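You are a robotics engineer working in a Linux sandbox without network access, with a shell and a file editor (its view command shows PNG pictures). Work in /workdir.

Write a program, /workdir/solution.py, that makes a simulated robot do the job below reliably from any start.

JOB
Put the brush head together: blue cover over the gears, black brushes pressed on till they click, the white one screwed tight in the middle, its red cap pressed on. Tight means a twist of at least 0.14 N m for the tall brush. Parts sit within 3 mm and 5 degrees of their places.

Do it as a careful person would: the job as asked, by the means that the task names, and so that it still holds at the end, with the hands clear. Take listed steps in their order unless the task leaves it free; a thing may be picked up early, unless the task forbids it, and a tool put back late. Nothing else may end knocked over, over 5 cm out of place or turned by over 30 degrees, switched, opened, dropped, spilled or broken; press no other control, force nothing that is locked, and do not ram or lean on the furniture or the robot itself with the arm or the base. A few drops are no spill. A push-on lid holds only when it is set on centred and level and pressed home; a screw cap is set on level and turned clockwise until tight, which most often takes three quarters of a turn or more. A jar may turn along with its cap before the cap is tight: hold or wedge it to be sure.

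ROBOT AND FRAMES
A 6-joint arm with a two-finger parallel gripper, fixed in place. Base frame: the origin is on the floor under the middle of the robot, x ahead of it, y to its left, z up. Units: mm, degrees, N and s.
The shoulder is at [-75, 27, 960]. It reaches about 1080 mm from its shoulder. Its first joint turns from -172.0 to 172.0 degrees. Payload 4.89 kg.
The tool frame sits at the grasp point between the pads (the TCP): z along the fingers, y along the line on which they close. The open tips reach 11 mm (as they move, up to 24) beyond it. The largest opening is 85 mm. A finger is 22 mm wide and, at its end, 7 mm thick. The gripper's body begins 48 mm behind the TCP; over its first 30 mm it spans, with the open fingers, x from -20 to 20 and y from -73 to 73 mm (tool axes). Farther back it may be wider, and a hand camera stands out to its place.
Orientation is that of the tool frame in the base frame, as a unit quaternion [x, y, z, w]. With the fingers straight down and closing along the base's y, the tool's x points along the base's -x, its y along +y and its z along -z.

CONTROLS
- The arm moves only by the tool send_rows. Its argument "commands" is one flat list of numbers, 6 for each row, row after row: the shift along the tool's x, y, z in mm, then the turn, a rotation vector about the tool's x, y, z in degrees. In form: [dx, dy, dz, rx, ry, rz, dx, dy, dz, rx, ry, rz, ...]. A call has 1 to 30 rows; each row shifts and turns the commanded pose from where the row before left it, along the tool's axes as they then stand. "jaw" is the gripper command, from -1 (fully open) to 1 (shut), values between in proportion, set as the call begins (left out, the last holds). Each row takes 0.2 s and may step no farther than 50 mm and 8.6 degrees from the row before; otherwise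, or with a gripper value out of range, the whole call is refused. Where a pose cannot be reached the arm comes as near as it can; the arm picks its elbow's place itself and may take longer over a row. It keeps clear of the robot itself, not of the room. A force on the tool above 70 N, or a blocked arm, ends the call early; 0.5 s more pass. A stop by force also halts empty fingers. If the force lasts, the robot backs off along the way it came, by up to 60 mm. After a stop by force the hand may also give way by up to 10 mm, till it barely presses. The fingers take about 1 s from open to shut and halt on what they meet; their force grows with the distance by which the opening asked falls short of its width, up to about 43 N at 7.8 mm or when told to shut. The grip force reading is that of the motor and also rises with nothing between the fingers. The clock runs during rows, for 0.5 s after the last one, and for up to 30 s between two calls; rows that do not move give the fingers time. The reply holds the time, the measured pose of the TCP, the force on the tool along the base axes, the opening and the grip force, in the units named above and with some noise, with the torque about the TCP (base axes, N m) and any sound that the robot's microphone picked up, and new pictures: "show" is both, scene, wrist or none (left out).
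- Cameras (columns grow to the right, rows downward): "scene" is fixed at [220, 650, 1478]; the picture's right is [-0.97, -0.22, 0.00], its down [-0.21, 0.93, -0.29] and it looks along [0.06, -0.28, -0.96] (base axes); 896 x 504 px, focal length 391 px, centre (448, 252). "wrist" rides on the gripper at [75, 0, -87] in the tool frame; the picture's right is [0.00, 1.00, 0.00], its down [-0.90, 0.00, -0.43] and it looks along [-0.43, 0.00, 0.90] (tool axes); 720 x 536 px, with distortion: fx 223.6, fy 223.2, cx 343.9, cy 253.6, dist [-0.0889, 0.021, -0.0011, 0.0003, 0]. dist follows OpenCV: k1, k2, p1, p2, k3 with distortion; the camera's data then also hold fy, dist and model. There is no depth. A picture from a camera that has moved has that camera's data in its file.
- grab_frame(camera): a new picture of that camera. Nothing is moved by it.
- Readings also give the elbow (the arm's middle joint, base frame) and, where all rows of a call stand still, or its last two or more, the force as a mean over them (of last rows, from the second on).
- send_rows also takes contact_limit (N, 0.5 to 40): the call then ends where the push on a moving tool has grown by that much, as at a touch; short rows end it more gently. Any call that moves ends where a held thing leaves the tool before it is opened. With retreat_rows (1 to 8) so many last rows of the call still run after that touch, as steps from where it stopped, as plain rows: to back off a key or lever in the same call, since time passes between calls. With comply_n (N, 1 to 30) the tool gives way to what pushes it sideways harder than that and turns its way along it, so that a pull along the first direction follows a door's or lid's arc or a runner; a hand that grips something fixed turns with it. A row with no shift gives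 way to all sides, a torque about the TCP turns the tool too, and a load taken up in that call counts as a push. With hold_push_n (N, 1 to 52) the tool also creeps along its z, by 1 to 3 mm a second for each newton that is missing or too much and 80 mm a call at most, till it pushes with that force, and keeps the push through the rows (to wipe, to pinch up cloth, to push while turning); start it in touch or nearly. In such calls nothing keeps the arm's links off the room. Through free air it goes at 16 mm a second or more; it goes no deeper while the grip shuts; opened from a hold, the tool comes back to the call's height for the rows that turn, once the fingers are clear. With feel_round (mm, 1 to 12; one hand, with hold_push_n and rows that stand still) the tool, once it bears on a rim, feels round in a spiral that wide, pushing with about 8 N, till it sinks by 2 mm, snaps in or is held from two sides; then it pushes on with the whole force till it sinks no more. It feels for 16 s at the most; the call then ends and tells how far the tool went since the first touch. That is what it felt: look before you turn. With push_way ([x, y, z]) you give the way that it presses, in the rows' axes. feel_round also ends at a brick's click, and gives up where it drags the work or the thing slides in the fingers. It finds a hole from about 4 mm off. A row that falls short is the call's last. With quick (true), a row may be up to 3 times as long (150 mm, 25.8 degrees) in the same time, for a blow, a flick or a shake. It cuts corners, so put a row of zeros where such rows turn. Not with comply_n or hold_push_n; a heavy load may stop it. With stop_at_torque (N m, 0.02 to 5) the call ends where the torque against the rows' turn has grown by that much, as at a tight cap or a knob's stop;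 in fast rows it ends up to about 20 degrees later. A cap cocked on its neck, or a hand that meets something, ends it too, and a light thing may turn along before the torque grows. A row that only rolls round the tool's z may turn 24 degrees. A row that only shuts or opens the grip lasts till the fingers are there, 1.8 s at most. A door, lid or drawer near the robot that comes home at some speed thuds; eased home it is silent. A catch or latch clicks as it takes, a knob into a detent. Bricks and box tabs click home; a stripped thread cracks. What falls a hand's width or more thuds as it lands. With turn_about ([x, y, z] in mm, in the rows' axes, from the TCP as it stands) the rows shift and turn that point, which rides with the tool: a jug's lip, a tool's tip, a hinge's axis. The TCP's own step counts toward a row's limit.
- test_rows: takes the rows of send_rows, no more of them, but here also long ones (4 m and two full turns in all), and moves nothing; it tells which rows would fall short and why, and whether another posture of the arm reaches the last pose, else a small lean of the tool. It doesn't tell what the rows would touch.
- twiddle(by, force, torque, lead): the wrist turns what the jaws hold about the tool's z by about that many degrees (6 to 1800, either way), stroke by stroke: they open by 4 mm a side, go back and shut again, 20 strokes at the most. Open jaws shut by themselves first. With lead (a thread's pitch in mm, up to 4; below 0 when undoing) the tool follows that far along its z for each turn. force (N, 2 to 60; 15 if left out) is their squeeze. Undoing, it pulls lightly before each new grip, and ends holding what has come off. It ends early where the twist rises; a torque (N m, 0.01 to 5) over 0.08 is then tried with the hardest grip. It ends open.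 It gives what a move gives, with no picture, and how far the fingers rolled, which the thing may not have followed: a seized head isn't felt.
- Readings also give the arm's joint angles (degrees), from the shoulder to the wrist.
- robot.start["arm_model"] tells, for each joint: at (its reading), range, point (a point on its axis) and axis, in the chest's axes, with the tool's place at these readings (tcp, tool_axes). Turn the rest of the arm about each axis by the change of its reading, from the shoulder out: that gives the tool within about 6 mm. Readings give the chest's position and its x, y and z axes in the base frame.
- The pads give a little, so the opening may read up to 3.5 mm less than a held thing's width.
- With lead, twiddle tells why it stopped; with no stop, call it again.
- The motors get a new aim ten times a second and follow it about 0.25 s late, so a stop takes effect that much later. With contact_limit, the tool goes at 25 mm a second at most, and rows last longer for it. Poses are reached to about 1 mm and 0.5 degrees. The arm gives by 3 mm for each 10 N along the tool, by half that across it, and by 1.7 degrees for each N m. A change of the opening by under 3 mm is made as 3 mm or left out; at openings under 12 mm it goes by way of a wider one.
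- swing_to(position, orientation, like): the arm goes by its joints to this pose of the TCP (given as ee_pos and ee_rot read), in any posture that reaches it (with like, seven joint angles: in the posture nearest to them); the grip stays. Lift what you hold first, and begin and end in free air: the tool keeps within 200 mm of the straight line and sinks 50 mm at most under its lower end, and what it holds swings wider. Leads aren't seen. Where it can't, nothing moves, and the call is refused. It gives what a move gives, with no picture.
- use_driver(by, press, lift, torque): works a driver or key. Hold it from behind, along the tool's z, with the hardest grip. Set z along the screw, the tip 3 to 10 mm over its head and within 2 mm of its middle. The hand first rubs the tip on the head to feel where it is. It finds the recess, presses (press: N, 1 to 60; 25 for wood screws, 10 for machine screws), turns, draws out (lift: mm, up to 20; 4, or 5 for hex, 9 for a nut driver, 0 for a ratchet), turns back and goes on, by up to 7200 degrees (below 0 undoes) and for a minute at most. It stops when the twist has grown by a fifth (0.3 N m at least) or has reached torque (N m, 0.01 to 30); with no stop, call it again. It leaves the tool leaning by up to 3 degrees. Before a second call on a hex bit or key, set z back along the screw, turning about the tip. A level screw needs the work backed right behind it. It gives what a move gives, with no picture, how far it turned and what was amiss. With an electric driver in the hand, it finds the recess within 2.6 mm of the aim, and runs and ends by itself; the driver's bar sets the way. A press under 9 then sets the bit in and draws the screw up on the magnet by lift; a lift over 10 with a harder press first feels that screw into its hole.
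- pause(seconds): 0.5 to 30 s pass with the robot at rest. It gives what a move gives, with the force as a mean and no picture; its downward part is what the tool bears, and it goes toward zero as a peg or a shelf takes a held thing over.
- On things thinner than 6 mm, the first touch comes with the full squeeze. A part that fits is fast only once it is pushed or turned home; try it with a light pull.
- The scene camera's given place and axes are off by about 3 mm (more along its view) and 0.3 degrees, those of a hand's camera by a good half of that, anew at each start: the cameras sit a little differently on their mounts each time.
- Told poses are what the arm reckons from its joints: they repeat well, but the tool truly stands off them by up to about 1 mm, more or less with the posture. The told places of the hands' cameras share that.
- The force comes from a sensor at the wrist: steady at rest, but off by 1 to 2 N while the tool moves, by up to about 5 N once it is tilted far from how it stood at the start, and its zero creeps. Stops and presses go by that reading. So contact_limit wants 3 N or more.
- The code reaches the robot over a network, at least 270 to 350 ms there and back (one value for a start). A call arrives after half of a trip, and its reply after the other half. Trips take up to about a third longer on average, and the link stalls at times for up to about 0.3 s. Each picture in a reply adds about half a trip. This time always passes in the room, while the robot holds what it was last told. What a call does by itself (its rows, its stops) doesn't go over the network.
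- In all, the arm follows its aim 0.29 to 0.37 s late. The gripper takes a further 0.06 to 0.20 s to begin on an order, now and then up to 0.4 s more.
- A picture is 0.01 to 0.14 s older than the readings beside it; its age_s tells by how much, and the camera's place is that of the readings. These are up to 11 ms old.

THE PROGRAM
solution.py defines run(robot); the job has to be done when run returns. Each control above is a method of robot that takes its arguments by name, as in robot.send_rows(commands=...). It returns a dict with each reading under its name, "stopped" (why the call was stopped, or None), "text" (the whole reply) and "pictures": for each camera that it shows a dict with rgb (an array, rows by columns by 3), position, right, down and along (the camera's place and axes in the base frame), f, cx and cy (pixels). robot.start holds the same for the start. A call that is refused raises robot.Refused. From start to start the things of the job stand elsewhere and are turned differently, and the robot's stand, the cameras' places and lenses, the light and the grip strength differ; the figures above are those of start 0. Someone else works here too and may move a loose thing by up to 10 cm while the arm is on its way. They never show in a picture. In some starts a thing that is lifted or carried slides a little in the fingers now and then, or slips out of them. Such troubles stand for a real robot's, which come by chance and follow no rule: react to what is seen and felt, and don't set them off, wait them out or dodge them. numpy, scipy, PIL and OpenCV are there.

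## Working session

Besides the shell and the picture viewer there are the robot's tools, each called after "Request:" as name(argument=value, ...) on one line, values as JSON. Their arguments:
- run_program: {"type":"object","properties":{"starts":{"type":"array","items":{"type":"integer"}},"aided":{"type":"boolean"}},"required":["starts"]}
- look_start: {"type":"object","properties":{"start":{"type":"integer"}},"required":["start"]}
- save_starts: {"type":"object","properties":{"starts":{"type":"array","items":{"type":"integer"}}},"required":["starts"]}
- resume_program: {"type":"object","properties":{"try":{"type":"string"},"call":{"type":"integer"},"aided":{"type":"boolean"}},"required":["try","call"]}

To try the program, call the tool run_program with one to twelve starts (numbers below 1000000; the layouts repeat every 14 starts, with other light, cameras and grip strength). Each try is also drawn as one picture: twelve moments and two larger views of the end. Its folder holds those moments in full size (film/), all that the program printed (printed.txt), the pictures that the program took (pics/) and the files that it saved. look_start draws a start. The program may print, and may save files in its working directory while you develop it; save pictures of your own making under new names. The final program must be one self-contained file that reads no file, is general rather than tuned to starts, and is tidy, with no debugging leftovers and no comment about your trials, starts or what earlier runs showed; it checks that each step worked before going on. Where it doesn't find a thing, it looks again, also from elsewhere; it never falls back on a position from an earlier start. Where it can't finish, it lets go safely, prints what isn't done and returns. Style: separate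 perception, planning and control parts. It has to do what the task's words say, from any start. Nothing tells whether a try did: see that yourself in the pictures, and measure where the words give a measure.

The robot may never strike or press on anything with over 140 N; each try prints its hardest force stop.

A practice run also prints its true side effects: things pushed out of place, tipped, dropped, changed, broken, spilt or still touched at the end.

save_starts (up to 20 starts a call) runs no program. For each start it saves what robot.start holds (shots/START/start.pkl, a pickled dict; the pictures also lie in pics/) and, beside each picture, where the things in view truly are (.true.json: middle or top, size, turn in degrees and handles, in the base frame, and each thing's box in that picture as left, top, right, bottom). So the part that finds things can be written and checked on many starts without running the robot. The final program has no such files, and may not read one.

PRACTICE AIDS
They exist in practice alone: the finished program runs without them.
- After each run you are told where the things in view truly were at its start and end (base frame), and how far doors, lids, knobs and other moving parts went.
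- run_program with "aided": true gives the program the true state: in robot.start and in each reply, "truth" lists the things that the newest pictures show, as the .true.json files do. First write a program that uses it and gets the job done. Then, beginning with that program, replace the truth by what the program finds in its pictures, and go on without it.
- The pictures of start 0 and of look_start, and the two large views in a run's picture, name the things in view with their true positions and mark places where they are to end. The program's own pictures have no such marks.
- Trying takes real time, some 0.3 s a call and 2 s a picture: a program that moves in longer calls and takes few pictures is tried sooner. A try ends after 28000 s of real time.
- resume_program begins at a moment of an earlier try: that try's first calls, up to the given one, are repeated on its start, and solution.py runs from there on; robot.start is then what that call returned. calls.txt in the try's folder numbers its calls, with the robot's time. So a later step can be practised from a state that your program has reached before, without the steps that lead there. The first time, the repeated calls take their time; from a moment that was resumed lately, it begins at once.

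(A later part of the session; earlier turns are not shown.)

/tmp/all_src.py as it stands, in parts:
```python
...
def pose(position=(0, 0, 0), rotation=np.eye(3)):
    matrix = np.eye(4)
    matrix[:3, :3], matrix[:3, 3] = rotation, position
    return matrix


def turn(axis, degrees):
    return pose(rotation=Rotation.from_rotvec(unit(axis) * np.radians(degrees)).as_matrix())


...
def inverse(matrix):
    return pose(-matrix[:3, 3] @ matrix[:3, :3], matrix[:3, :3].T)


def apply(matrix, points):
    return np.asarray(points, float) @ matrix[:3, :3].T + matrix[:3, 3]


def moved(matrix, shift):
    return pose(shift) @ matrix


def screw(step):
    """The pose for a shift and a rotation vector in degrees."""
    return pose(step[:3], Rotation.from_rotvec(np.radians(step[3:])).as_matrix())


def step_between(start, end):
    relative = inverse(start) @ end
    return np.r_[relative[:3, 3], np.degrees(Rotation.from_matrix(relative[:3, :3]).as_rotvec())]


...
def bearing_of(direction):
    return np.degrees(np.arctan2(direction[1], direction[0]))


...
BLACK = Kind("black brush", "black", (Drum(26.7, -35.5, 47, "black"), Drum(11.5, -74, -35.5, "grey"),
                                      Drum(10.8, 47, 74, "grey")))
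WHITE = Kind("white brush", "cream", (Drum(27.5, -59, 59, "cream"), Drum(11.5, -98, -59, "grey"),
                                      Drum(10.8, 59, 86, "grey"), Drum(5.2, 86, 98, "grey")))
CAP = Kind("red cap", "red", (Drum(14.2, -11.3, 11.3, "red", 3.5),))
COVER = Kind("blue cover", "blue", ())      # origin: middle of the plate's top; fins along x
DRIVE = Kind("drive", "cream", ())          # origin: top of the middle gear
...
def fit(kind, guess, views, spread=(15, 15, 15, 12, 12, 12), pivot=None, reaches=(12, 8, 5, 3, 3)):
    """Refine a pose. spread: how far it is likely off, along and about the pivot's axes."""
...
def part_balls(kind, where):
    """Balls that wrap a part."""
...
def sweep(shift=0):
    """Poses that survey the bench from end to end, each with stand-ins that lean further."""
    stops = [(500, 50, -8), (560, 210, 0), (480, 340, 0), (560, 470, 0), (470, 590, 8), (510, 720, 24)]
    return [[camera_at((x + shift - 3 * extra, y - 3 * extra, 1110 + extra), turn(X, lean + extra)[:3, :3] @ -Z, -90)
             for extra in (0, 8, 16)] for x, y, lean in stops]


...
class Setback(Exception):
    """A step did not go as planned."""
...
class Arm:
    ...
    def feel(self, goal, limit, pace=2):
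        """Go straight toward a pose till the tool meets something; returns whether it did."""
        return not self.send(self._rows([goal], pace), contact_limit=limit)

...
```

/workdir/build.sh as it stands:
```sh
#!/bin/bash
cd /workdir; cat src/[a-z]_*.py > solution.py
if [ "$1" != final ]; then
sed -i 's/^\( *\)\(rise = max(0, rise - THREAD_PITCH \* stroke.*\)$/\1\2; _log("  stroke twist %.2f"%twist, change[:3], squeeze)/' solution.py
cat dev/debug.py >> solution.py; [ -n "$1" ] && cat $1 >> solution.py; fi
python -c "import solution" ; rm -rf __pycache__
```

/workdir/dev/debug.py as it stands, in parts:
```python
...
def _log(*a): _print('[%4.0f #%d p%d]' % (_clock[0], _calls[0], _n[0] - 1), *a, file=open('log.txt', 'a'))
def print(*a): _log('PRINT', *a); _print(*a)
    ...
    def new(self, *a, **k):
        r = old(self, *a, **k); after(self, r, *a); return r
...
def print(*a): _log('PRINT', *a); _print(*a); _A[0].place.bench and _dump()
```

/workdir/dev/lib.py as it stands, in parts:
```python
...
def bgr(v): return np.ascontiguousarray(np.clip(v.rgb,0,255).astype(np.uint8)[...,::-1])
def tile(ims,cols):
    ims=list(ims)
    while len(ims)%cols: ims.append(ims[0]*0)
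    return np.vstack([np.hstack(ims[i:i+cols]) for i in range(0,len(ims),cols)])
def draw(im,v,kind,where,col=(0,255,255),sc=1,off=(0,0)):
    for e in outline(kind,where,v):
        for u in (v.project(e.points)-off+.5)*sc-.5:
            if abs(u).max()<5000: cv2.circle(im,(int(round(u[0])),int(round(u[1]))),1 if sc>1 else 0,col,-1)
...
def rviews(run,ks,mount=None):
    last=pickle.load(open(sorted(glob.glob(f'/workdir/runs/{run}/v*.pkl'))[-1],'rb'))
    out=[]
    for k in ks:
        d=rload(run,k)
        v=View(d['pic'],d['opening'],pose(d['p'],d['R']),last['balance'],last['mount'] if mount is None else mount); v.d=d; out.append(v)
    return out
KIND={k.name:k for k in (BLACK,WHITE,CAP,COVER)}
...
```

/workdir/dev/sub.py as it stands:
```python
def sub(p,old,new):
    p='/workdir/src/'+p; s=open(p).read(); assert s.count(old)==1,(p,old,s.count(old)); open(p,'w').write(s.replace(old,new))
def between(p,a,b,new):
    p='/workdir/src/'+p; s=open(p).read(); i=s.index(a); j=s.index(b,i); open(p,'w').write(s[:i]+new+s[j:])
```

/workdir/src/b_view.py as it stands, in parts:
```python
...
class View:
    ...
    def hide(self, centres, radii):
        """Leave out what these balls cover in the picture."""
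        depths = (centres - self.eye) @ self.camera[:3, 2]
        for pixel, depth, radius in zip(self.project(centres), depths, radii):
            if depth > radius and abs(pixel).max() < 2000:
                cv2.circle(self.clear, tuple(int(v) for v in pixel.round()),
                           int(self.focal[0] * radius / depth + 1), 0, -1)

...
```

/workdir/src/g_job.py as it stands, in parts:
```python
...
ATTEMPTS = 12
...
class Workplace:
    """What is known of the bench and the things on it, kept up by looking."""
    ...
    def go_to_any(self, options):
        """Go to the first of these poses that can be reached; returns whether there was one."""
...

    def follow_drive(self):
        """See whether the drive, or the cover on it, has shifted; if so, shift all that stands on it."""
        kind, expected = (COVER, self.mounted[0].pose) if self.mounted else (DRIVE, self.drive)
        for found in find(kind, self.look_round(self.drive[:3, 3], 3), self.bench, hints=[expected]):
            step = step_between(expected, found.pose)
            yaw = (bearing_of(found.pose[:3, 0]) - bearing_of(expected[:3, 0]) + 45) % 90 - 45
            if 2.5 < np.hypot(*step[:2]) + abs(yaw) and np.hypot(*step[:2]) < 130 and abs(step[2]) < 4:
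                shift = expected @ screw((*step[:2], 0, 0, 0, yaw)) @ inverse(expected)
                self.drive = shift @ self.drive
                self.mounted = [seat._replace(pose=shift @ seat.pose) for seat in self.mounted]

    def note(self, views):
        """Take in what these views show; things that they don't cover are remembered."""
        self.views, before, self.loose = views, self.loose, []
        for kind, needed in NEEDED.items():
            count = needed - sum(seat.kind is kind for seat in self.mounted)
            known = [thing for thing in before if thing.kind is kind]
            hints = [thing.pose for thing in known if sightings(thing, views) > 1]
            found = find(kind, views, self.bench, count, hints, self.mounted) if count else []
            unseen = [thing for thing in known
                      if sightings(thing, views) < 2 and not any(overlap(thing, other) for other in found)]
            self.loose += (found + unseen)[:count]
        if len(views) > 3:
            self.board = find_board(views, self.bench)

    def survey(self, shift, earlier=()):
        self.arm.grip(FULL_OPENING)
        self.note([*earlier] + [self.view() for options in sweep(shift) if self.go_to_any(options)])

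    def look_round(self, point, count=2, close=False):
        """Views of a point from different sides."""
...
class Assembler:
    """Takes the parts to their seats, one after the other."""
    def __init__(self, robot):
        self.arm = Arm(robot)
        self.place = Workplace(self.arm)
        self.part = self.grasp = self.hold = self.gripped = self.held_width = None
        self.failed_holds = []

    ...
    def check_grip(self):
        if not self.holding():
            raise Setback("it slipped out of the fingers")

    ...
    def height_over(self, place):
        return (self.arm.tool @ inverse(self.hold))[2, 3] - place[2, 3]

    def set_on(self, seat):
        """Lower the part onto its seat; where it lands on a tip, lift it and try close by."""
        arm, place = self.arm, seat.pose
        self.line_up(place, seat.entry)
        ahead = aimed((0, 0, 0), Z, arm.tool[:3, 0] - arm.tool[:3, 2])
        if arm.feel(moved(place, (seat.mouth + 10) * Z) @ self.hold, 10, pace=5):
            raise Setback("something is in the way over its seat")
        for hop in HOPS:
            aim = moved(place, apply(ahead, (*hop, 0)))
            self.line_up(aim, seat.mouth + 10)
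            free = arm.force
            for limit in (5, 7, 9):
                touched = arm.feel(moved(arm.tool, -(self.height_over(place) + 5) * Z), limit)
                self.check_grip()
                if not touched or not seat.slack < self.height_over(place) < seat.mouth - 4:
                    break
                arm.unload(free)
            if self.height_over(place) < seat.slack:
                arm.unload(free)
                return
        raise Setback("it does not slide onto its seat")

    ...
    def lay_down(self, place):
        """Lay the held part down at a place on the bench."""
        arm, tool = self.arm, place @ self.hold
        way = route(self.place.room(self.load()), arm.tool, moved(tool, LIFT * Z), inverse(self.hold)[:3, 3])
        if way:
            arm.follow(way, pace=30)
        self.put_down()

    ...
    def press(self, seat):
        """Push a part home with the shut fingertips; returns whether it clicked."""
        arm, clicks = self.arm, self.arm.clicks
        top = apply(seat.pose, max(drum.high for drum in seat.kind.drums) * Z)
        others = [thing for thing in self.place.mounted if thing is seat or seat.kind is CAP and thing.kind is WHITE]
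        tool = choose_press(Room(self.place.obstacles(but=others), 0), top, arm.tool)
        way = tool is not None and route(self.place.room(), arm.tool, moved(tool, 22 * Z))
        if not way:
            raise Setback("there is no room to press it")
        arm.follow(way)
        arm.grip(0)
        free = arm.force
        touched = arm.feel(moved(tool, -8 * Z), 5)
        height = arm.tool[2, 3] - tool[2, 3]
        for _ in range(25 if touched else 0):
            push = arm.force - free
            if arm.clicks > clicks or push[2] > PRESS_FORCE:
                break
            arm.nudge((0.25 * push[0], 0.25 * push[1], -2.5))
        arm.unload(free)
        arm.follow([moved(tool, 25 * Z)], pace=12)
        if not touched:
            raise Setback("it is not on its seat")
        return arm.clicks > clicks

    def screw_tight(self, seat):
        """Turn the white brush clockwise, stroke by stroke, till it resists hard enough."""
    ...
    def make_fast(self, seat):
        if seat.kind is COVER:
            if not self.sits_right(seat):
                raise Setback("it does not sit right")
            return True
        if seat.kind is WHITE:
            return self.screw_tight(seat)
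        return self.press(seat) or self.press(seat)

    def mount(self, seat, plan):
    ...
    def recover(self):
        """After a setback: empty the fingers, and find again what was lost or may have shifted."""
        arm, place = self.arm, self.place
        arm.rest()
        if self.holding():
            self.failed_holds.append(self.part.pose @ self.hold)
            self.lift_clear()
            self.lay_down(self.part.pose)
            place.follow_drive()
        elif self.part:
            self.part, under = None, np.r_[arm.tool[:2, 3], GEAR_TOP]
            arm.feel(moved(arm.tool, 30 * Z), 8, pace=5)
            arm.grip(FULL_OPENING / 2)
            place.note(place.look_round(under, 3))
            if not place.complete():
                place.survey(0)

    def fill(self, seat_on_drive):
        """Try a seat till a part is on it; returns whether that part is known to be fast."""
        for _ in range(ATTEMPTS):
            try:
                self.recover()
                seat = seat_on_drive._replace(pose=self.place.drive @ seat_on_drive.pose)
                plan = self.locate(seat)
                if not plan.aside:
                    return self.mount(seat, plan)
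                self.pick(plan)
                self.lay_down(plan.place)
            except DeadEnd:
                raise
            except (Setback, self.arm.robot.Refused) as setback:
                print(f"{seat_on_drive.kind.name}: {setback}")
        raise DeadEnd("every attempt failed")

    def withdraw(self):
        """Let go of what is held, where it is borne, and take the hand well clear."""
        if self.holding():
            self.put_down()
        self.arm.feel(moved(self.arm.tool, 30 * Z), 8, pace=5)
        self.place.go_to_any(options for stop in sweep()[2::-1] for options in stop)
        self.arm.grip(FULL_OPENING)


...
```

```bash
cd /workdir && cat > /tmp/e3.py <<'E'
exec(open('/workdir/dev/lib.py').read())
import re
ims=[]
for run in [r.split('/')[-1] for r in sorted(glob.glob('/workdir/runs/018*'))+sorted(glob.glob('/workdir/runs/021*'))[:4]]:
    L=open(f'/workdir/runs/{run}/log.txt').read().splitlines(); kind=None; first=False; out=[]
    for l in L:
        m=re.search(r'LOCATE (\w+)',l)
        if m: kind={'blue':COVER,'black':BLACK,'white':WHITE,'red':CAP}[m.group(1)]
        if 'picked' in l: first=True
        if ' hold s' in l and first:
            first=False; k=int(re.search(r' p(\d+)\]',l).group(1)); v=rviews(run,[k])[0]; d=v.d
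            if kind is COVER: continue
            balls=part_balls(kind,v.tool@inverse(d['hold'])); v.hide(balls[:,:3],balls[:,3])
            for n,p in d['mounted'][1:]:
                balls=part_balls(KIND[n],p); v.hide(balls[:,:3],balls[:,3])
            c=d['mounted'][0][1]
            f=fit(COVER,c,[v],(2,2,1,.1,.1,1),reaches=(4,3))
            w=[fit(COVER,moved(c,s),[v],(2,2,1,.1,.1,1),reaches=(4,3)) for s in (np.array([15,0,0]),np.array([0,-15,0]),np.array([-30,25,0]),np.array([50,60,0]))]
            out.append('%s %d:%.2f(%s)'%(kind.name[0],f.count,f.support,'%.2f'%max(x.support for x in w)))
            if run.endswith('32'):
                im=bgr(v); im=(im*(0.4+0.6*v.clear[...,None])).astype(np.uint8); draw(im,v,COVER,f.pose); ims.append(cv2.resize(im,None,fx=.7,fy=.7))
    print(run[-2:],' '.join(out))
cv2.imwrite('/tmp/a.png',tile(ims,3))
E
python /tmp/e3.py
```

```text
29 b 68:0.54(0.32) b 77:0.39(0.16) b 44:0.46(0.24) b 34:0.48(0.31) w 0:0.00(0.15) r 41:0.81(0.58)
32 b 47:0.60(0.34) b 45:0.54(0.29) b 43:0.50(0.23) b 38:0.51(0.18) w 0:0.00(0.11) r 29:0.70(0.44)
36 b 67:0.51(0.23) b 112:0.58(0.34) b 33:0.49(0.24) b 10:0.42(0.19) w 0:0.00(0.00) r 31:0.72(0.34)
37 b 72:0.54(0.28) b 93:0.70(0.34) b 44:0.45(0.22) b 12:0.44(0.29) w 0:0.00(0.13) r 34:0.74(0.33)
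39 b 68:0.53(0.24) b 113:0.53(0.32) b 43:0.49(0.23) b 55:0.51(0.37) w 0:0.00(0.09) r 41:0.79(0.52)
40 b 45:0.59(0.34) b 104:0.48(0.34) b 74:0.43(0.28) b 55:0.49(0.38) w 0:0.00(0.17) r 28:0.67(0.31)
33 b 36:0.55(0.16) b 74:0.39(0.09) b 42:0.54(0.18) b 28:0.44(0.32) w 0:0.00(0.00) r 18:0.65(0.01)
34 b 51:0.62(0.39) b 16:0.60(0.54) b 55:0.45(0.18) b 54:0.47(0.35) w 0:0.00(0.00)
35 b 43:0.59(0.38) b 87:0.47(0.29) b 57:0.43(0.29) b 61:0.46(0.21)
38 b 68:0.49(0.23) b 0:0.00(0.00) b 0:0.00(0.00) b 58:0.60(0.34) w 0:0.00(0.16) r 3:0.18(0.07)
```

```bash
cd /workdir && cat > /tmp/e4.py <<'E'
import glob,re,collections
H=collections.defaultdict(list)
for f in sorted(glob.glob('/workdir/runs/0[12]*/log.txt')):
    if f.split('/')[-2][:3]<'014': continue
    kind=None; last=''; snap=False; hops=0
    for l in open(f):
        m=re.search(r'LOCATE (\w+)',l)
        if m: kind=m.group(1); snap=False; hops=0
        if 'picked' in l: hops=-1
        if 'feel' in l: last=l.split('feel')[1].split()[0]; hops+=1
        if 'heard' in l and ('snap' in l or 'click' in l): snap=True
        m=re.search(r'set on (\S+)',l)
        if m: H[kind].append(m.group(1)+('' if last=='True' else 'N')+('c' if snap else '')+('(%d)'%hops if hops>1 else ''))
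for k,v in H.items(): print(k,' '.join(v))
E
python /tmp/e4.py; cat dev/jumps.py dev/check.py; grep -h "pressed\|screwed" runs/0[12]*/log.txt | cut -d']' -f2 | sort | uniq -c
```

```text
blue 1.0 1.1 0.2 -1.0 0.2 -0.8 -1.1 0.6 -1.0 0.0 -0.0 0.1 -0.4 -0.1 0.8
black 0.7 0.0 0.1 -0.1 0.8 0.8 -0.5 0.3 0.1 0.6 -0.0 0.5 -0.0 -0.5 1.0 0.2 1.0 -0.3 1.2 1.4 0.1 0.6 6.3(2) 0.7 0.5 1.7 7.4(7) 1.5 -0.6 -1.2 -0.1 1.0 1.0 1.1 -0.0 0.9 0.6 0.9 1.1 0.9 0.2 0.5 0.0 0.9 0.5 0.7 0.5 0.8 2.5 1.9 -0.0 1.1 0.1 1.0 0.7 1.7 1.6 1.4
white 3.0(2) 4.5 4.4 5.0 2.7(2) 5.8(2) 4.5 4.3 2.7(2) 5.2 3.8 4.4
red 6.8 4.8 1.5(2) 4.0(2) 0.9 2.3 1.3(2) 2.5(2) 2.0 2.7
import sys,glob,pickle,numpy as np
for d in sorted(sum((glob.glob(f'/workdir/runs/{a}*') for a in sys.argv[1:]),[])):
    known=[]; out=[]
    for k,f in enumerate(sorted(glob.glob(d+'/v*.pkl'))):
        v=pickle.load(open(f,'rb'))
        for t in v['truth'] or []:
            c=np.array(t['centre'])
            if c[2]>845 and t['name']!='brush drive' or np.linalg.norm(c-v['p'])<110 and v['opening']<35: continue
            if not any(n==t['name'] and np.linalg.norm(c-p)<4 for n,p in known):
                known.append((t['name'],c))
                if sum(n==t['name'] for n,p in known)>(4 if 'short' in t['name'] else 1): out.append('p%d %s %s'%(k,t['name'],c.astype(int).tolist()))
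    print(d.split('/')[-1],'; '.join(out))
import sys,glob,re,os
for d in sorted(sum((glob.glob(f'/workdir/runs/{a}*') for a in sys.argv[1:]),[]),key=lambda d:(d.split('/')[-1][:3],int(d.split('start')[-1]))):
    if not os.path.exists(d+'/log.txt'): continue
    L=open(d+'/log.txt').read().splitlines()
    out=[];hops=0
    for l in L:
        if 'feel True' in l and float(re.findall(r'-?\d+\.\d*',l.split('left')[1])[2])<-14: hops+=1
        if 'LOCATE' in l: hops=0; m=re.search(r'LOCATE (\w+).*cost (\S+) slant (\d+)',l); out.append('\n   %s c%s s%s'%m.groups()+(' ASIDE' if 'ASIDE' in l else '') if m else '\n   onseat')
        if 'picked' in l: hops=0
        if 'set on' in l: out.append('hops%d h%s'%(hops,l.split('set on ')[1].split()[0]))
        if 'pressed' in l: out.append(l.split('] ')[1])
        if 'stroke twist' in l: out.append(l.split('twist ')[1].split()[0])
        if 'PRINT' in l or 'STOPPED' in l or 'FAULT' in l or 'follow drive' in l: out.append('<%s>'%l[:110])
    print(d.split('/')[-1],L[-1][:16],' '.join(out).replace('\n  ',' |'))
     68  pressed True
     12  screwed True
```

```bash
cd /workdir && cat > /tmp/e1.py <<'E'
exec(open('/workdir/dev/sub.py').read())
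between('g_job.py','    def follow_drive(self):','    def note(self, views):','''    def follow_drive(self):
        """See whether the drive, or the cover on it, has shifted; if so, shift all that stands on it."""
        kind, expected = (COVER, self.mounted[0].pose) if self.mounted else (DRIVE, self.drive)
        for found in find(kind, self.look_round(self.drive[:3, 3], 3), self.bench, hints=[expected]):
            x, y, z = apply(inverse(expected), found.pose[:3, 3])
            yaw = (bearing_of(found.pose[:3, 0]) - bearing_of(expected[:3, 0]) + 45) % 90 - 45
            if found.support > 0.45 and abs(z) < 4 and (np.hypot(x, y) > 4 or abs(yaw) > 3):
                shift = expected @ screw((x, y, 0, 0, 0, yaw)) @ inverse(expected)
                self.drive = shift @ self.drive
                self.mounted = [seat._replace(pose=shift @ seat.pose) for seat in self.mounted]
                return True
        return False

''')
sub('g_job.py','''                touched = arm.feel(moved(arm.tool, -(self.height_over(place) + 5) * Z), limit)
                self.check_grip()
                if not touched or not seat.slack < self.height_over(place) < seat.mouth - 4:
                    break
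''','''                touched = arm.feel(moved(arm.tool, -(self.height_over(place) + 8) * Z), limit)
                self.check_grip()
                if not touched:
                    raise Setback("its seat is not where it was")
                if not seat.slack < self.height_over(place) < seat.mouth - 4:
                    break
''')
sub('g_job.py','''        height = arm.tool[2, 3] - tool[2, 3]
''','')
sub('g_job.py','''        if seat.kind is WHITE:
            return self.screw_tight(seat)
        return self.press(seat) or self.press(seat)
''','''        fast = self.screw_tight(seat) if seat.kind is WHITE else self.press(seat) or self.press(seat)
        if not fast and self.place.follow_drive():
            raise Setback("the drive has shifted")
        return fast
''')
sub('g_job.py','''            self.lay_down(self.part.pose)
            place.follow_drive()
''','''            self.lay_down(self.part.pose)
''')
sub('g_job.py','''                place.survey(0)

    def fill''','''                place.survey(0)
        place.follow_drive()

    def fill''')
sub('g_job.py','''        for _ in range(ATTEMPTS):
            try:
                self.recover()
''','''        upset = False
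        for _ in range(ATTEMPTS):
            try:
                if upset:
                    self.recover()
                    upset = False
''')
sub('g_job.py','''                print(f"{seat_on_drive.kind.name}: {setback}")
''','''                print(f"{seat_on_drive.kind.name}: {setback}")
                upset = True
''')
sub('g_job.py','''        self.place.go_to_any(options for stop in sweep()[2::-1] for options in stop)
''','''        if not self.place.go_to_any([self.home, *itertools.chain(*sweep())]):
            raise Setback("there is no free way back")
''')
sub('g_job.py','''        self.place = Workplace(self.arm)
''','''        self.place = Workplace(self.arm)
        self.home = self.arm.tool
''')
E
python /tmp/e1.py; cat > dev/x_drive.py <<'E'
# practice only: falsify the belief about the drive, to exercise follow_drive
_R = [None]; _when = [0]; _filled = [0]
_fill = Assembler.fill
def _f(self, seat):
    P = self.place
    if _R[0] is None:
        _R[0] = np.random.default_rng(int(self.arm.robot.start['pictures']['wrist']['rgb'].sum()) % 100003); _when[0] = WHEN(_R[0])
    if _filled[0] == _when[0]:
        a = _R[0].uniform(0, 360); new = moved(P.drive @ turn(Z, _R[0].uniform(-10, 10)), turn(Z, a)[:3, 0] * _R[0].uniform(12, 60)); sh = new @ inverse(P.drive)
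        _log('FAULT drive belief', P.drive[:3, 3], '->', new[:3, 3])
        P.drive = new; P.mounted = [s._replace(pose=sh @ s.pose) for s in P.mounted]
    _filled[0] += 1
    r = _fill(self, seat)
    P.follow_drive()
    return r
Assembler.fill = _f
WHEN = lambda r: r.integers(0, 2)
_find = find
def find(kind, views, bench, count=1, hints=(), taken=()):
    r = _find(kind, views, bench, count, hints, taken)
    if kind in (COVER, DRIVE) and len(views) == 3 and len(hints): _log('   seen', kind.name, [(step_between(hints[0], f.pose), round(f.support, 2), f.count) for f in r])
    return r
E
./build.sh dev/x_drive.py; awk 'length>120' src/*.py | wc -l
```

```text
14
```

Request:
run_program(starts=[42,45,49], aided=true)

```text
start 42: the program ran to its end; ended at 1304 s after 556 calls; force stops 0; side effects: none; picture: runs/022_start42/film.png
truly, at the start (base frame, mm): brush drive middle [372.0, 692.0, 786.0], turned -179.0 degrees; gear cover middle [450.0, 956.0, 775.0], turned 77.0 degrees; short brush middle [583.0, 684.0, 777.0], turned -1.0 degrees; short brush middle [381.0, 441.0, 785.0], turned -152.0 degrees; short brush middle [331.0, 528.0, 777.0], turned -125.0 degrees; short brush middle [606.0, 353.0, 777.0], turned -106.0 degrees; tall brush middle [337.0, 356.0, 782.0], turned 129.0 degrees; bumper cap middle [495.0, 600.0, 767.0], turned -113.0 degrees; brush head brush board middle [470.0, 465.0, 762.0], turned -90.0 degrees
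truly, at the end (base frame, mm): brush drive middle [372.0, 692.0, 786.0], turned -179.0 degrees; gear cover middle [372.0, 693.0, 795.0], turned 91.0 degrees; short brush middle [330.0, 648.0, 864.0], turned -158.0 degrees; short brush middle [328.0, 734.0, 864.0], turned -75.0 degrees; short brush middle [416.0, 650.0, 864.0], turned -107.0 degrees; short brush middle [414.0, 736.0, 864.0], turned -164.0 degrees; tall brush middle [372.0, 692.0, 888.0], turned -82.0 degrees; bumper cap middle [372.0, 692.0, 986.0], turned -93.0 degrees; brush head brush board middle [470.0, 465.0, 762.0], turned -90.0 degrees
truly, parts that move: cutlery burnisher power switch turns from 0 (shut) to 90 (open) degrees: 90 at the start, 90 to 90 on the way, 90 at the end; cutlery burnisher lid turns from 0 (shut) to 83 (open) degrees: -0 at the start, -0 to -0 on the way, -0 at the end; table spoon drawer slides from 0 (shut) to 361 (open) mm: 0 at the start, 0 to 0 on the way, 0 at the end
blue cover: it does not slide onto its seat
red cap: it does not slide onto its seat
The brush head is assembled.

start 45: the program ran to its end; ended at 1085 s after 476 calls; force stops 0; side effects: none; picture: runs/022_start45/film.png
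truly, at the start (base frame, mm): brush drive middle [504.0, 673.0, 786.0], turned -85.0 degrees; gear cover middle [445.0, 948.0, 779.0], turned -49.0 degrees; short brush middle [394.0, 342.0, 785.0], turned -54.0 degrees; short brush middle [501.0, 316.0, 832.0], turned 123.0 degrees; short brush middle [341.0, 545.0, 777.0], turned 95.0 degrees; short brush middle [637.0, 240.0, 777.0], turned -51.0 degrees; tall brush middle [652.0, 482.0, 778.0], turned -20.0 degrees; bumper cap middle [473.0, 217.0, 762.0], turned 90.0 degrees; brush head brush board middle [476.0, 405.0, 762.0], turned -91.0 degrees
truly, at the end (base frame, mm): brush drive middle [504.0, 673.0, 786.0], turned -85.0 degrees; gear cover middle [504.0, 674.0, 795.0], turned -86.0 degrees; short brush middle [550.0, 634.0, 864.0], turned 178.0 degrees; short brush middle [458.0, 713.0, 864.0], turned 112.0 degrees; short brush middle [544.0, 720.0, 864.0], turned -176.0 degrees; short brush middle [465.0, 627.0, 864.0], turned 23.0 degrees; tall brush middle [504.0, 673.0, 888.0], turned 16.0 degrees; bumper cap middle [504.0, 673.0, 986.0], turned 177.0 degrees; brush head brush board middle [476.0, 405.0, 762.0], turned -91.0 degrees
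truly, parts that move: cutlery burnisher power switch turns from 0 (shut) to 90 (open) degrees: 90 at the start, 90 to 90 on the way, 90 at the end; cutlery burnisher lid turns from 0 (shut) to 83 (open) degrees: -0 at the start, -0 to -0 on the way, -0 at the end
blue cover: it does not slide onto its seat
The brush head is assembled.

start 49: the program ran to its end; ended at 1241 s after 540 calls; force stops 0; side effects: none; picture: runs/022_start49/film.png
truly, at the start (base frame, mm): brush drive middle [498.0, 607.0, 786.0], turned -80.0 degrees; gear cover middle [425.0, 867.0, 778.0], turned -4.0 degrees; short brush middle [477.0, 361.0, 784.0], turned -150.0 degrees; short brush middle [390.0, 210.0, 780.0], turned 26.0 degrees; short brush middle [611.0, 287.0, 777.0], turned 166.0 degrees; short brush middle [315.0, 285.0, 777.0], turned -152.0 degrees; tall brush middle [604.0, 449.0, 782.0], turned 67.0 degrees; bumper cap middle [558.0, 199.0, 762.0], turned -108.0 degrees
truly, at the end (base frame, mm): brush drive middle [498.0, 607.0, 786.0], turned -80.0 degrees; gear cover middle [500.0, 606.0, 795.0], turned 10.0 degrees; short brush middle [533.0, 656.0, 864.0], turned -144.0 degrees; short brush middle [548.0, 572.0, 864.0], turned 10.0 degrees; short brush middle [464.0, 557.0, 864.0], turned 149.0 degrees; short brush middle [449.0, 641.0, 864.0], turned -78.0 degrees; tall brush middle [498.0, 607.0, 888.0], turned 5.0 degrees
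truly, parts that move: cutlery burnisher power switch turns from 0 (shut) to 90 (open) degrees: 90 at the start, 90 to 90 on the way, 90 at the end; cutlery burnisher lid turns from 0 (shut) to 83 (open) degrees: -0 at the start, -0 to -0 on the way, -0 at the end
blue cover: it does not slide onto its seat
red cap: it slipped out of the fingers
red cap: none is in sight and within reach; giving up
Not done: red cap is not mounted
```

```bash
cd /workdir && for s in 42 45 49; do echo == $s; grep -h "FAULT\|follow drive\|seen\|PRINT\|heard.*thud" runs/022_start$s/log.txt | cut -c1-170; done; python dev/check.py 022 | cut -c1-900
```

```text
== 42
[  58 #21 p9] FAULT drive belief [371.3 694.  782. ] -> [349.7 673.6 782. ]
[ 190 #82 p24] PRINT blue cover: it does not slide onto its seat
[ 219 #95 p27]    seen drive [(array([24.6, 16.3, -1.2, -0. , -0. , -9.2]), np.float64(0.57), 552)]
[ 219 #95 p27] follow drive [370.9 694.2 782. ] 1.4
[ 302 #131 p38]    seen blue cover [(array([-1.1, -0.9,  0.2, -0. , -0.5, -0.2]), np.float64(0.66), 510)]
[ 302 #131 p38] follow drive [370.9 694.2 782. ] 1.4
[ 426 #179 p46]    seen blue cover [(array([-0.8, -1.2,  1.1,  0. ,  0.2, -0.2]), np.float64(0.67), 425)]
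[ 426 #179 p46] follow drive [370.9 694.2 782. ] 1.4
[ 523 #224 p54]    seen blue cover [(array([-0.7, -1.3, -0. ,  0.4, -0.1,  0. ]), np.float64(0.72), 333)]
[ 523 #224 p54] follow drive [370.9 694.2 782. ] 1.4
[ 623 #271 p63]    seen blue cover [(array([-1.3, -1.9, -0. ,  0.4,  0.3, -0.1]), np.float64(0.72), 228)]
[ 623 #271 p63] follow drive [370.9 694.2 782. ] 1.4
[ 768 #332 p74]    seen blue cover [(array([-1.4, -1.3,  0.1, -0.7,  0.8,  0.1]), np.float64(0.75), 138)]
[ 768 #332 p74] follow drive [370.9 694.2 782. ] 1.4
[1024 #422 p82]    seen blue cover []
[1024 #422 p82] follow drive [370.9 694.2 782. ] 1.4
[1152 #488 p99] PRINT red cap: it does not slide onto its seat
[1184 #501 p102]    seen blue cover []
[1184 #501 p102] follow drive [370.9 694.2 782. ] 1.4
[1288 #552 p113]    seen blue cover []
[1288 #552 p113] follow drive [370.9 694.2 782. ] 1.4
[1304 #556 p113] PRINT The brush head is assembled.
== 45
[  58 #21 p9] FAULT drive belief [503.7 673.9 782. ] -> [454.7 672.3 782. ]
[ 175 #82 p24] PRINT blue cover: it does not slide onto its seat
[ 203 #95 p27]    seen drive [(array([48.9,  1.2, -1. , -0. , -0. ,  3.2]), np.float64(0.49), 552)]
[ 203 #95 p27] follow drive [503.5 674.7 782. ] 4.6
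[ 292 #135 p38]    seen blue cover [(array([-0.2,  0.2, -0.5, -0.5, -0.1, -0.7]), np.float64(0.66), 510)]
[ 292 #135 p38] follow drive [503.5 674.7 782. ] 4.6
[ 397 #183 p46]    seen blue cover [(array([-0.1,  0.2, -0.5, -0.5,  0.1, -0.7]), np.float64(0.65), 425)]
[ 397 #183 p46] follow drive [503.5 674.7 782. ] 4.6
[ 500 #230 p54]    seen blue cover [(array([ 0.1,  0.3, -0.8, -0.3,  0.1, -0.6]), np.float64(0.7), 329)]
[ 500 #230 p54] follow drive [503.5 674.7 782. ] 4.6
[ 594 #274 p62]    seen blue cover [(array([ 0. ,  0.2,  0.3, -0.6, -0.5, -0.8]), np.float64(0.67), 237)]
[ 594 #274 p62] follow drive [503.5 674.7 782. ] 4.6
[ 734 #336 p74]    seen blue cover [(array([ 0.1, -0.2,  0.3, -0.5, -1. , -0.7]), np.float64(0.72), 144)]
[ 734 #336 p74] follow drive [503.5 674.7 782. ] 4.6
[ 972 #426 p82]    seen blue cover []
[ 972 #426 p82] follow drive [503.5 674.7 782. ] 4.6
[1075 #473 p92]    seen blue cover []
[1075 #473 p92] follow drive [503.5 674.7 782. ] 4.6
[1085 #476 p92] PRINT The brush head is assembled.
== 49
[  62 #22 p9] FAULT drive belief [498.2 607.3 782. ] -> [544.2 602.8 782. ]
[ 186 #83 p24] PRINT blue cover: it does not slide onto its seat
[ 213 #96 p27]    seen drive [(array([-42.7,  16. ,  -0.8,  -0. ,   0. ,  -4.8]), np.float64(0.74), 552)]
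[ 213 #96 p27] follow drive [498.8 607.1 782. ] 10.2
[ 293 #130 p37]    seen blue cover [(array([-0.6, -0.9, -0.2, -0.1, -0.1,  0.1]), np.float64(0.71), 510)]
[ 293 #130 p37] follow drive [498.8 607.1 782. ] 10.2
[ 398 #176 p45]    seen blue cover [(array([-0.6, -0.9,  0.6, -0. ,  0.3,  0. ]), np.float64(0.7), 424)]
[ 398 #176 p45] follow drive [498.8 607.1 782. ] 10.2
[ 508 #221 p54]    seen blue cover [(array([ 0.2, -1. , -0.2,  0.6,  0.6,  0.1]), np.float64(0.68), 332)]
[ 508 #221 p54] follow drive [498.8 607.1 782. ] 10.2
[ 620 #270 p62]    seen blue cover [(array([ 0. , -1.4, -0.3,  0.4,  0.8, -0. ]), np.float64(0.72), 242)]
[ 620 #270 p62] follow drive [498.8 607.1 782. ] 10.2
[ 753 #330 p73]    seen blue cover [(array([ 0.2, -1.3,  0. ,  0.7,  0.2, -0.1]), np.float64(0.72), 126)]
[ 753 #330 p73] follow drive [498.8 607.1 782. ] 10.2
[1032 #437 p81]    seen blue cover []
[1032 #437 p81] follow drive [498.8 607.1 782. ] 10.2
[1072 #452 p85] heard: thud
[1072 #452 p85] PRINT red cap: it slipped out of the fingers
[1120 #480 p97]    seen blue cover []
[1120 #480 p97] follow drive [498.8 607.1 782. ] 10.2
[1231 #537 p124] PRINT red cap: none is in sight and within reach; giving up
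[1241 #540 p124] PRINT Not done: red cap is not mounted
022_start42 [1304 #556 p113] <[  58 #21 p9] FAULT drive belief [371.3 694.  782. ] -> [349.7 673.6 782. ]>  | blue c4.2 s24 <[ 190 #82 p24] PRINT blue cover: it does not slide onto its seat> <[ 219 #95 p27] follow drive [370.9 694.2 782. ] 1.4>  | blue c5.5 s36 hops0 h-0.1 <[ 302 #131 p38] follow drive [370.9 694.2 782. ] 1.4>  | black c1.5 s55 hops0 h0.6 pressed True <[ 426 #179 p46] follow drive [370.9 694.2 782. ] 1.4>  | black c3.3 s55 hops0 h0.8 pressed True <[ 523 #224 p54] follow drive [370.9 694.2 782. ] 1.4>  | black c2.7 s55 hops0 h0.4 pressed True <[ 623 #271 p63] follow drive [370.9 694.2 782. ] 1.4>  | black c1.3 s90 ASIDE  | black c1.1 s55 hops0 h-0.0 pressed True <[ 768 #332 p74] follow drive [370.9 694.2 782. ] 1.4>  | white c4.0 s65 hops0 h4.1 0.04 0.04 0.02 0.03 0.03 0.04 0.02 0.03 0.12 0.26 0.27 <[1024 #422 p82] follow drive [370.9 694.2 782. ] 1.4>  | red c4.5 s15 <[1
022_start45 [1085 #476 p92]  <[  58 #21 p9] FAULT drive belief [503.7 673.9 782. ] -> [454.7 672.3 782. ]>  | blue c3.6 s24 <[ 175 #82 p24] PRINT blue cover: it does not slide onto its seat> <[ 203 #95 p27] follow drive [503.5 674.7 782. ] 4.6>  | blue c3.8 s24 hops0 h-0.7 <[ 292 #135 p38] follow drive [503.5 674.7 782. ] 4.6>  | black c1.1 s55 hops0 h-0.1 pressed True <[ 397 #183 p46] follow drive [503.5 674.7 782. ] 4.6>  | black c1.4 s45 hops0 h0.8 pressed True <[ 500 #230 p54] follow drive [503.5 674.7 782. ] 4.6>  | black c2.5 s55 hops0 h0.2 pressed True <[ 594 #274 p62] follow drive [503.5 674.7 782. ] 4.6>  | black c1.7 s90 ASIDE  | black c0.8 s55 hops0 h-1.3 pressed True <[ 734 #336 p74] follow drive [503.5 674.7 782. ] 4.6>  | white c1.2 s55 hops0 h3.6 0.02 0.02 0.03 0.03 0.04 0.03 0.05 0.02 0.23 0.25 0.27 <[ 972 #426 p82]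 follow drive [503.5 674.7 782. ] 4.6>  | red c6.3 s30 ho
022_start49 [1241 #540 p124] <[  62 #22 p9] FAULT drive belief [498.2 607.3 782. ] -> [544.2 602.8 782. ]>  | blue c2.4 s0 <[ 186 #83 p24] PRINT blue cover: it does not slide onto its seat> <[ 213 #96 p27] follow drive [498.8 607.1 782. ] 10.2>  | blue c2.5 s0 hops0 h0.3 <[ 293 #130 p37] follow drive [498.8 607.1 782. ] 10.2>  | black c5.0 s55 hops0 h0.1 pressed True <[ 398 #176 p45] follow drive [498.8 607.1 782. ] 10.2>  | black c7.3 s55 hops0 h0.3 pressed True <[ 508 #221 p54] follow drive [498.8 607.1 782. ] 10.2>  | black c1.0 s55 hops0 h0.0 pressed True <[ 620 #270 p62] follow drive [498.8 607.1 782. ] 10.2>  | black c1.3 s90 ASIDE  | black c0.9 s55 hops0 h-0.7 pressed True <[ 753 #330 p73] follow drive [498.8 607.1 782. ] 10.2>  | white c2.2 s55 hops0 h3.3 0.03 0.05 0.05 0.03 -0.01 -0.04 -0.01 0.04 0.22 0.18 0.17 0.21 0.26 0.29 <[1032 #437 p81] follow drive [498.8 607.1 782. ] 10.
```

```bash
cd /workdir && grep -n "LOCATE red" -A45 runs/022_start42/log.txt | cut -c1-170 | head -90; echo ======; grep -n "LOCATE red" -A14 runs/022_start49/log.txt | cut -c1-200
```

```text
187:[1040 #428 p85] LOCATE red c [494.7 602.7 765.9] ax[ 2 35 94] s0.72 cost 4.5 slant 15 lean 14 open 52 
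188-[1058 #434 p86]   feel False left [-0.4 -0.1 -0. ] F [1.  0.7 0.4]
189-[1064 #436 p86]   feel False left [0.2 0.  0.1] F [ 0.8  0.1 -0.5]
190-[1065 #437 p86] picked 28.0
191-[1072 #440 p87]   hold s0.57 n21 [ 1.6 -1.   0.9  1.8  1.3 -0.5] at [ 372.6  694.3 1025.9]
192-[1074 #442 p88]   hold s0.55 n20 [ 1.6 -1.3  1.3  1.8  1.4 -0.5] at [ 372.2  694.2 1027.5]
193-[1078 #444 p88]   feel False left [-0.4 -0.4  0.2] F [0.7 0.4 0.4]
194-[1080 #446 p89]   hold s0.56 n21 [ 2.1 -1.7  2.   1.9  1.4 -0.5] at [ 371.4  694.2 1008.8]
195-[1085 #448 p89]   feel True left [ -0.5   0.4 -18.1] F [1.3 0.1 0.7]
196-[1087 #450 p90]   hold s0.55 n22 [ 1.7 -1.3  1.6  1.8  1.3 -0.5] at [ 372.3  693.1 1007.4]
197-[1092 #452 p90]   feel True left [  0.7   0.5 -16.6] F [ 0.3  0.7 -0.5]
198-[1094 #454 p91]   hold s0.58 n21 [ 2.4 -2.3  1.8  1.9  1.5 -0.5] at [ 369.7  695.8 1008.6]
199-[1099 #456 p91]   feel True left [ -0.3  -0.2 -20.8] F [ 0.7 -0.1  1. ]
200-[1100 #458 p92]   hold s0.53 n21 [ 2.1 -1.8  1.8  2.1  1.6 -0.5] at [ 371.9  697.  1007.6]
201-[1105 #460 p92]   feel True left [ -0.2  -0.9 -20.9] F [0.9 0.3 1. ]
202-[1107 #462 p93]   hold s0.57 n21 [ 2.  -1.7  1.8  1.8  1.3 -0.5] at [ 369.4  691.  1008.1]
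203-[1112 #464 p93]   feel True left [  0.1  -0.1 -20.9] F [0.9 0.5 1. ]
204-[1114 #466 p94]   hold s0.59 n21 [ 2.3 -2.2  1.7  1.8  1.4 -0.5] at [ 377.7  690.1 1007.6]
205-[1118 #468 p94]   feel True left [  0.    0.1 -21.4] F [0.9 0.1 1.1]
206-[1120 #470 p95]   hold s0.57 n21 [ 2.2 -1.9  2.   2.   1.6 -0.5] at [ 364.7  698.5 1007.9]
207-[1125 #472 p95]   feel True left [ -0.9   0.5 -20.9] F [0.7 0.  1.2]
208-[1127 #474 p96]   hold s0.52 n21 [ 1.7 -1.4  1.5  2.1  1.6 -0.5] at [ 375.5  694.9 1007.3]
209-[1132 #476 p96]   feel True left [ -0.3   0.  -21. ] F [0.6 0.4 0.9]
210-[1134 #478 p97]   hold s0.54 n21 [ 2.2 -1.7  1.8  2.   1.5 -0.5] at [ 366.2  692.9 1007.9]
211-[1139 #480 p97]   feel True left [ -0.1  -0.2 -20.7] F [0.8 0.2 1.2]
212-[1141 #482 p98]   hold s0.54 n22 [ 2.1 -1.4  1.2  2.1  1.6 -0.6] at [ 372.   689.3 1007.3]
213-[1146 #484 p98]   feel True left [ -0.4   0.1 -20.7] F [0.6 0.2 1.7]
214-[1147 #486 p99]   hold s0.55 n21 [ 2.2 -2.   2.   2.1  1.7 -0.5] at [ 369.9  699.8 1008.6]
215-[1152 #488 p99]   feel True left [  0.   -0.2 -20.9] F [1.1 0.4 1.6]
216-[1152 #488 p99] PRINT red cap: it does not slide onto its seat
217-[1157 #490 p99]   feel False left [ 1.2 -0.2 -0.3] F [ 0.9  0.4 -0.3]
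218-[1168 #493 p99]   feel True left [ -0.3  -0.5 -17.8] F [1.2 0.5 1.1]
219-[1184 #501 p102]    seen blue cover []
220-[1184 #501 p102] follow drive [370.9 694.2 782. ] 1.4
221-[1196 #507 p105] note 3 1 red c [495.3 604.5 766. ] ax[ 1 30 95] s0.78
222:[1196 #507 p105] LOCATE red c [495.3 604.5 766. ] ax[ 1 30 95] s0.78 cost 4.2 slant 30 lean 21 open 52 
223-[1211 #512 p106]   feel False left [-0.1  0.2  0.5] F [0.5 0.  1. ]
224-[1216 #514 p106]   feel False left [-0.9  0.2 -0.5] F [ 0.2 -0.4  0.2]
225-[1218 #515 p106] picked 28.4
226-[1224 #518 p107]   hold s0.66 n24 [ 1.6 -0.3  0.   3.1  2.3 -0.1] at [ 372.3  694.7 1025.3]
227-[1227 #520 p108]   hold s0.69 n25 [ 1.  -0.2  0.3  2.1  1.5 -0.1] at [ 370.5  694.3 1026.2]
228-[1231 #522 p108]   feel False left [-0.2 -0.3 -0.3] F [ 0.5 -0.6  0.7]
229-[1233 #524 p109]   hold s0.67 n25 [ 2.2 -1.2  0.4  2.3  1.6 -0.1] at [ 371.7  693.  1007.4]
230-[1238 #526 p109]   feel True left [ -0.6   0.5 -17.2] F [ 0.8 -0.5  0.6]
231-[1240 #528 p110]   hold s0.69 n25 [ 2.  -1.3  0.6  2.2  1.6 -0.1] at [ 373.5  692.1 1008.7]
232-[1245 #530 p110]   feel True left [  0.7   0.  -10.4] F [-0.2 -0.5  2.3]
233-[1247 #531 p110]   unloaded [-0.4  0.3  2.1]
234-[1247 #531 p110] set on 2.4 q [  46.5   37.5   61.9   92.7   63.4 -105. ]
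235-[1260 #536 p110]   feel True left [ -0.8  -0.4 -10.1] F [1.2 0.  1.1]
236-[1262 #537 p110]     nudge z1023.5 [ 0.7 -0.   5.6]
237-[1264 #538 p110]     nudge z1023.4 [0.9 0.6 9.2]
238-[1266 #539 p110]     nudge z1023.3 [ 0.6 -0.1 13. ]
239-[1268 #540 p110] heard: snap
240-[1268 #540 p110]     nudge z1022.4 [ 2.1  0.2 15.9]
241-[1271 #542 p110]     nudge z1022.5 [0.7 0.1 4. ]
242-[1275 #544 p110]     nudge z1022.6 [0.9 0.4 0.7]
243-[1276 #545 p110]   unloaded [-0.4 -0.2  0.3]
244-[1278 #546 p110] pressed True
245-[1288 #552 p113]    seen blue cover []
246-[1288 #552 p113] follow drive [370.9 694.2 782. ] 1.4
247-[1292 #553 p113]   feel False left [-0.1  0.4  0. ] F [ 0.6 -0.5 -0.1]
248-[1304 #556 p113] PRINT The brush head is assembled.
======
190:[1046 #443 p84] LOCATE red c [558.3 199.2 761.3] ax[ -1  -2 100] s0.73 cost 5.8 slant 30 lean 31 open 52 
191-[1062 #448 p85]   feel False left [-0.6  0.2  0.4] F [ 0.   1.2 -0.3]
192-[1067 #450 p85]   feel False left [0.5 0.1 0.8] F [ 0.2  0.6 -0.5]
193-[1069 #451 p85] picked 28.5
194-[1072 #452 p85] heard: thud
195-[1072 #452 p85] STOPPED stopped in row 10: the held thing left the tool; the commanded pose is now the measured one
196-[1072 #452 p85] PRINT red cap: it slipped out of the fingers
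197-[1076 #454 p85]   feel False left [ 0.3  0.  -0.2] F [-0.5  1.5 -0.3]
198-[1086 #461 p88] note 3 0 
199-[1107 #474 p94] note 6 1 red c [606.2 574.6 767.1] ax[-12 -21  97] s0.61
200-[1120 #480 p97]    seen blue cover []
201-[1120 #480 p97] follow drive [498.8 607.1 782. ] 10.2
202-[1130 #486 p100] note 3 1 red c [604.1 573.5 769.5] ax[ -1  -9 100] s0.59
203-[1154 #499 p106] note 6 1 red c [604.4 574.4 766.7] ax[-88 -47  -9] s0.62
204-[1170 #505 p109] note 3 1 red c [603.6 574.1 766.1] ax[-83 -54 -10] s0.63
```

```bash
cd /workdir && cat > /tmp/e5.py <<'E'
exec(open('/workdir/dev/lib.py').read())
ims=[]
for run,ks in (('022_start42',[88,89,110]),):
    for v in rviews(run,ks):
        d=v.d; im=cv2.resize(bgr(v)[130:400,210:480],None,fx=2,fy=2,interpolation=cv2.INTER_CUBIC)
        draw(im,v,CAP,v.tool@inverse(d['hold']),sc=2,off=(210,130)); draw(im,v,WHITE,d['mounted'][5][1],(0,255,0),sc=2,off=(210,130)); ims.append(im)
for v in rviews('022_start49',[98,107,109]):
    ims.append(cv2.resize(bgr(v)[:,92:628],(540,540)))
cv2.imwrite('/tmp/a.png',tile(ims,3))
E
python /tmp/e5.py; ls runs/022_start49/state*; grep -n "note" runs/022_start49/log.txt | tail -6 | cut -c1-200
```

```text
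runs/022_start49/state0083.pkl
runs/022_start49/state0452.pkl
runs/022_start49/state0537.pkl
runs/022_start49/state0540.pkl
202:[1130 #486 p100] note 3 1 red c [604.1 573.5 769.5] ax[ -1  -9 100] s0.59
203:[1154 #499 p106] note 6 1 red c [604.4 574.4 766.7] ax[-88 -47  -9] s0.62
204:[1170 #505 p109] note 3 1 red c [603.6 574.1 766.1] ax[-83 -54 -10] s0.63
205:[1193 #518 p115] note 6 1 red c [604.9 575.6 766.1] ax[91 31 27] s0.72
206:[1209 #524 p118] note 3 1 red c [603.7 574.  765.9] ax[-83 -55  -9] s0.60
207:[1231 #537 p124] note 6 0 
```

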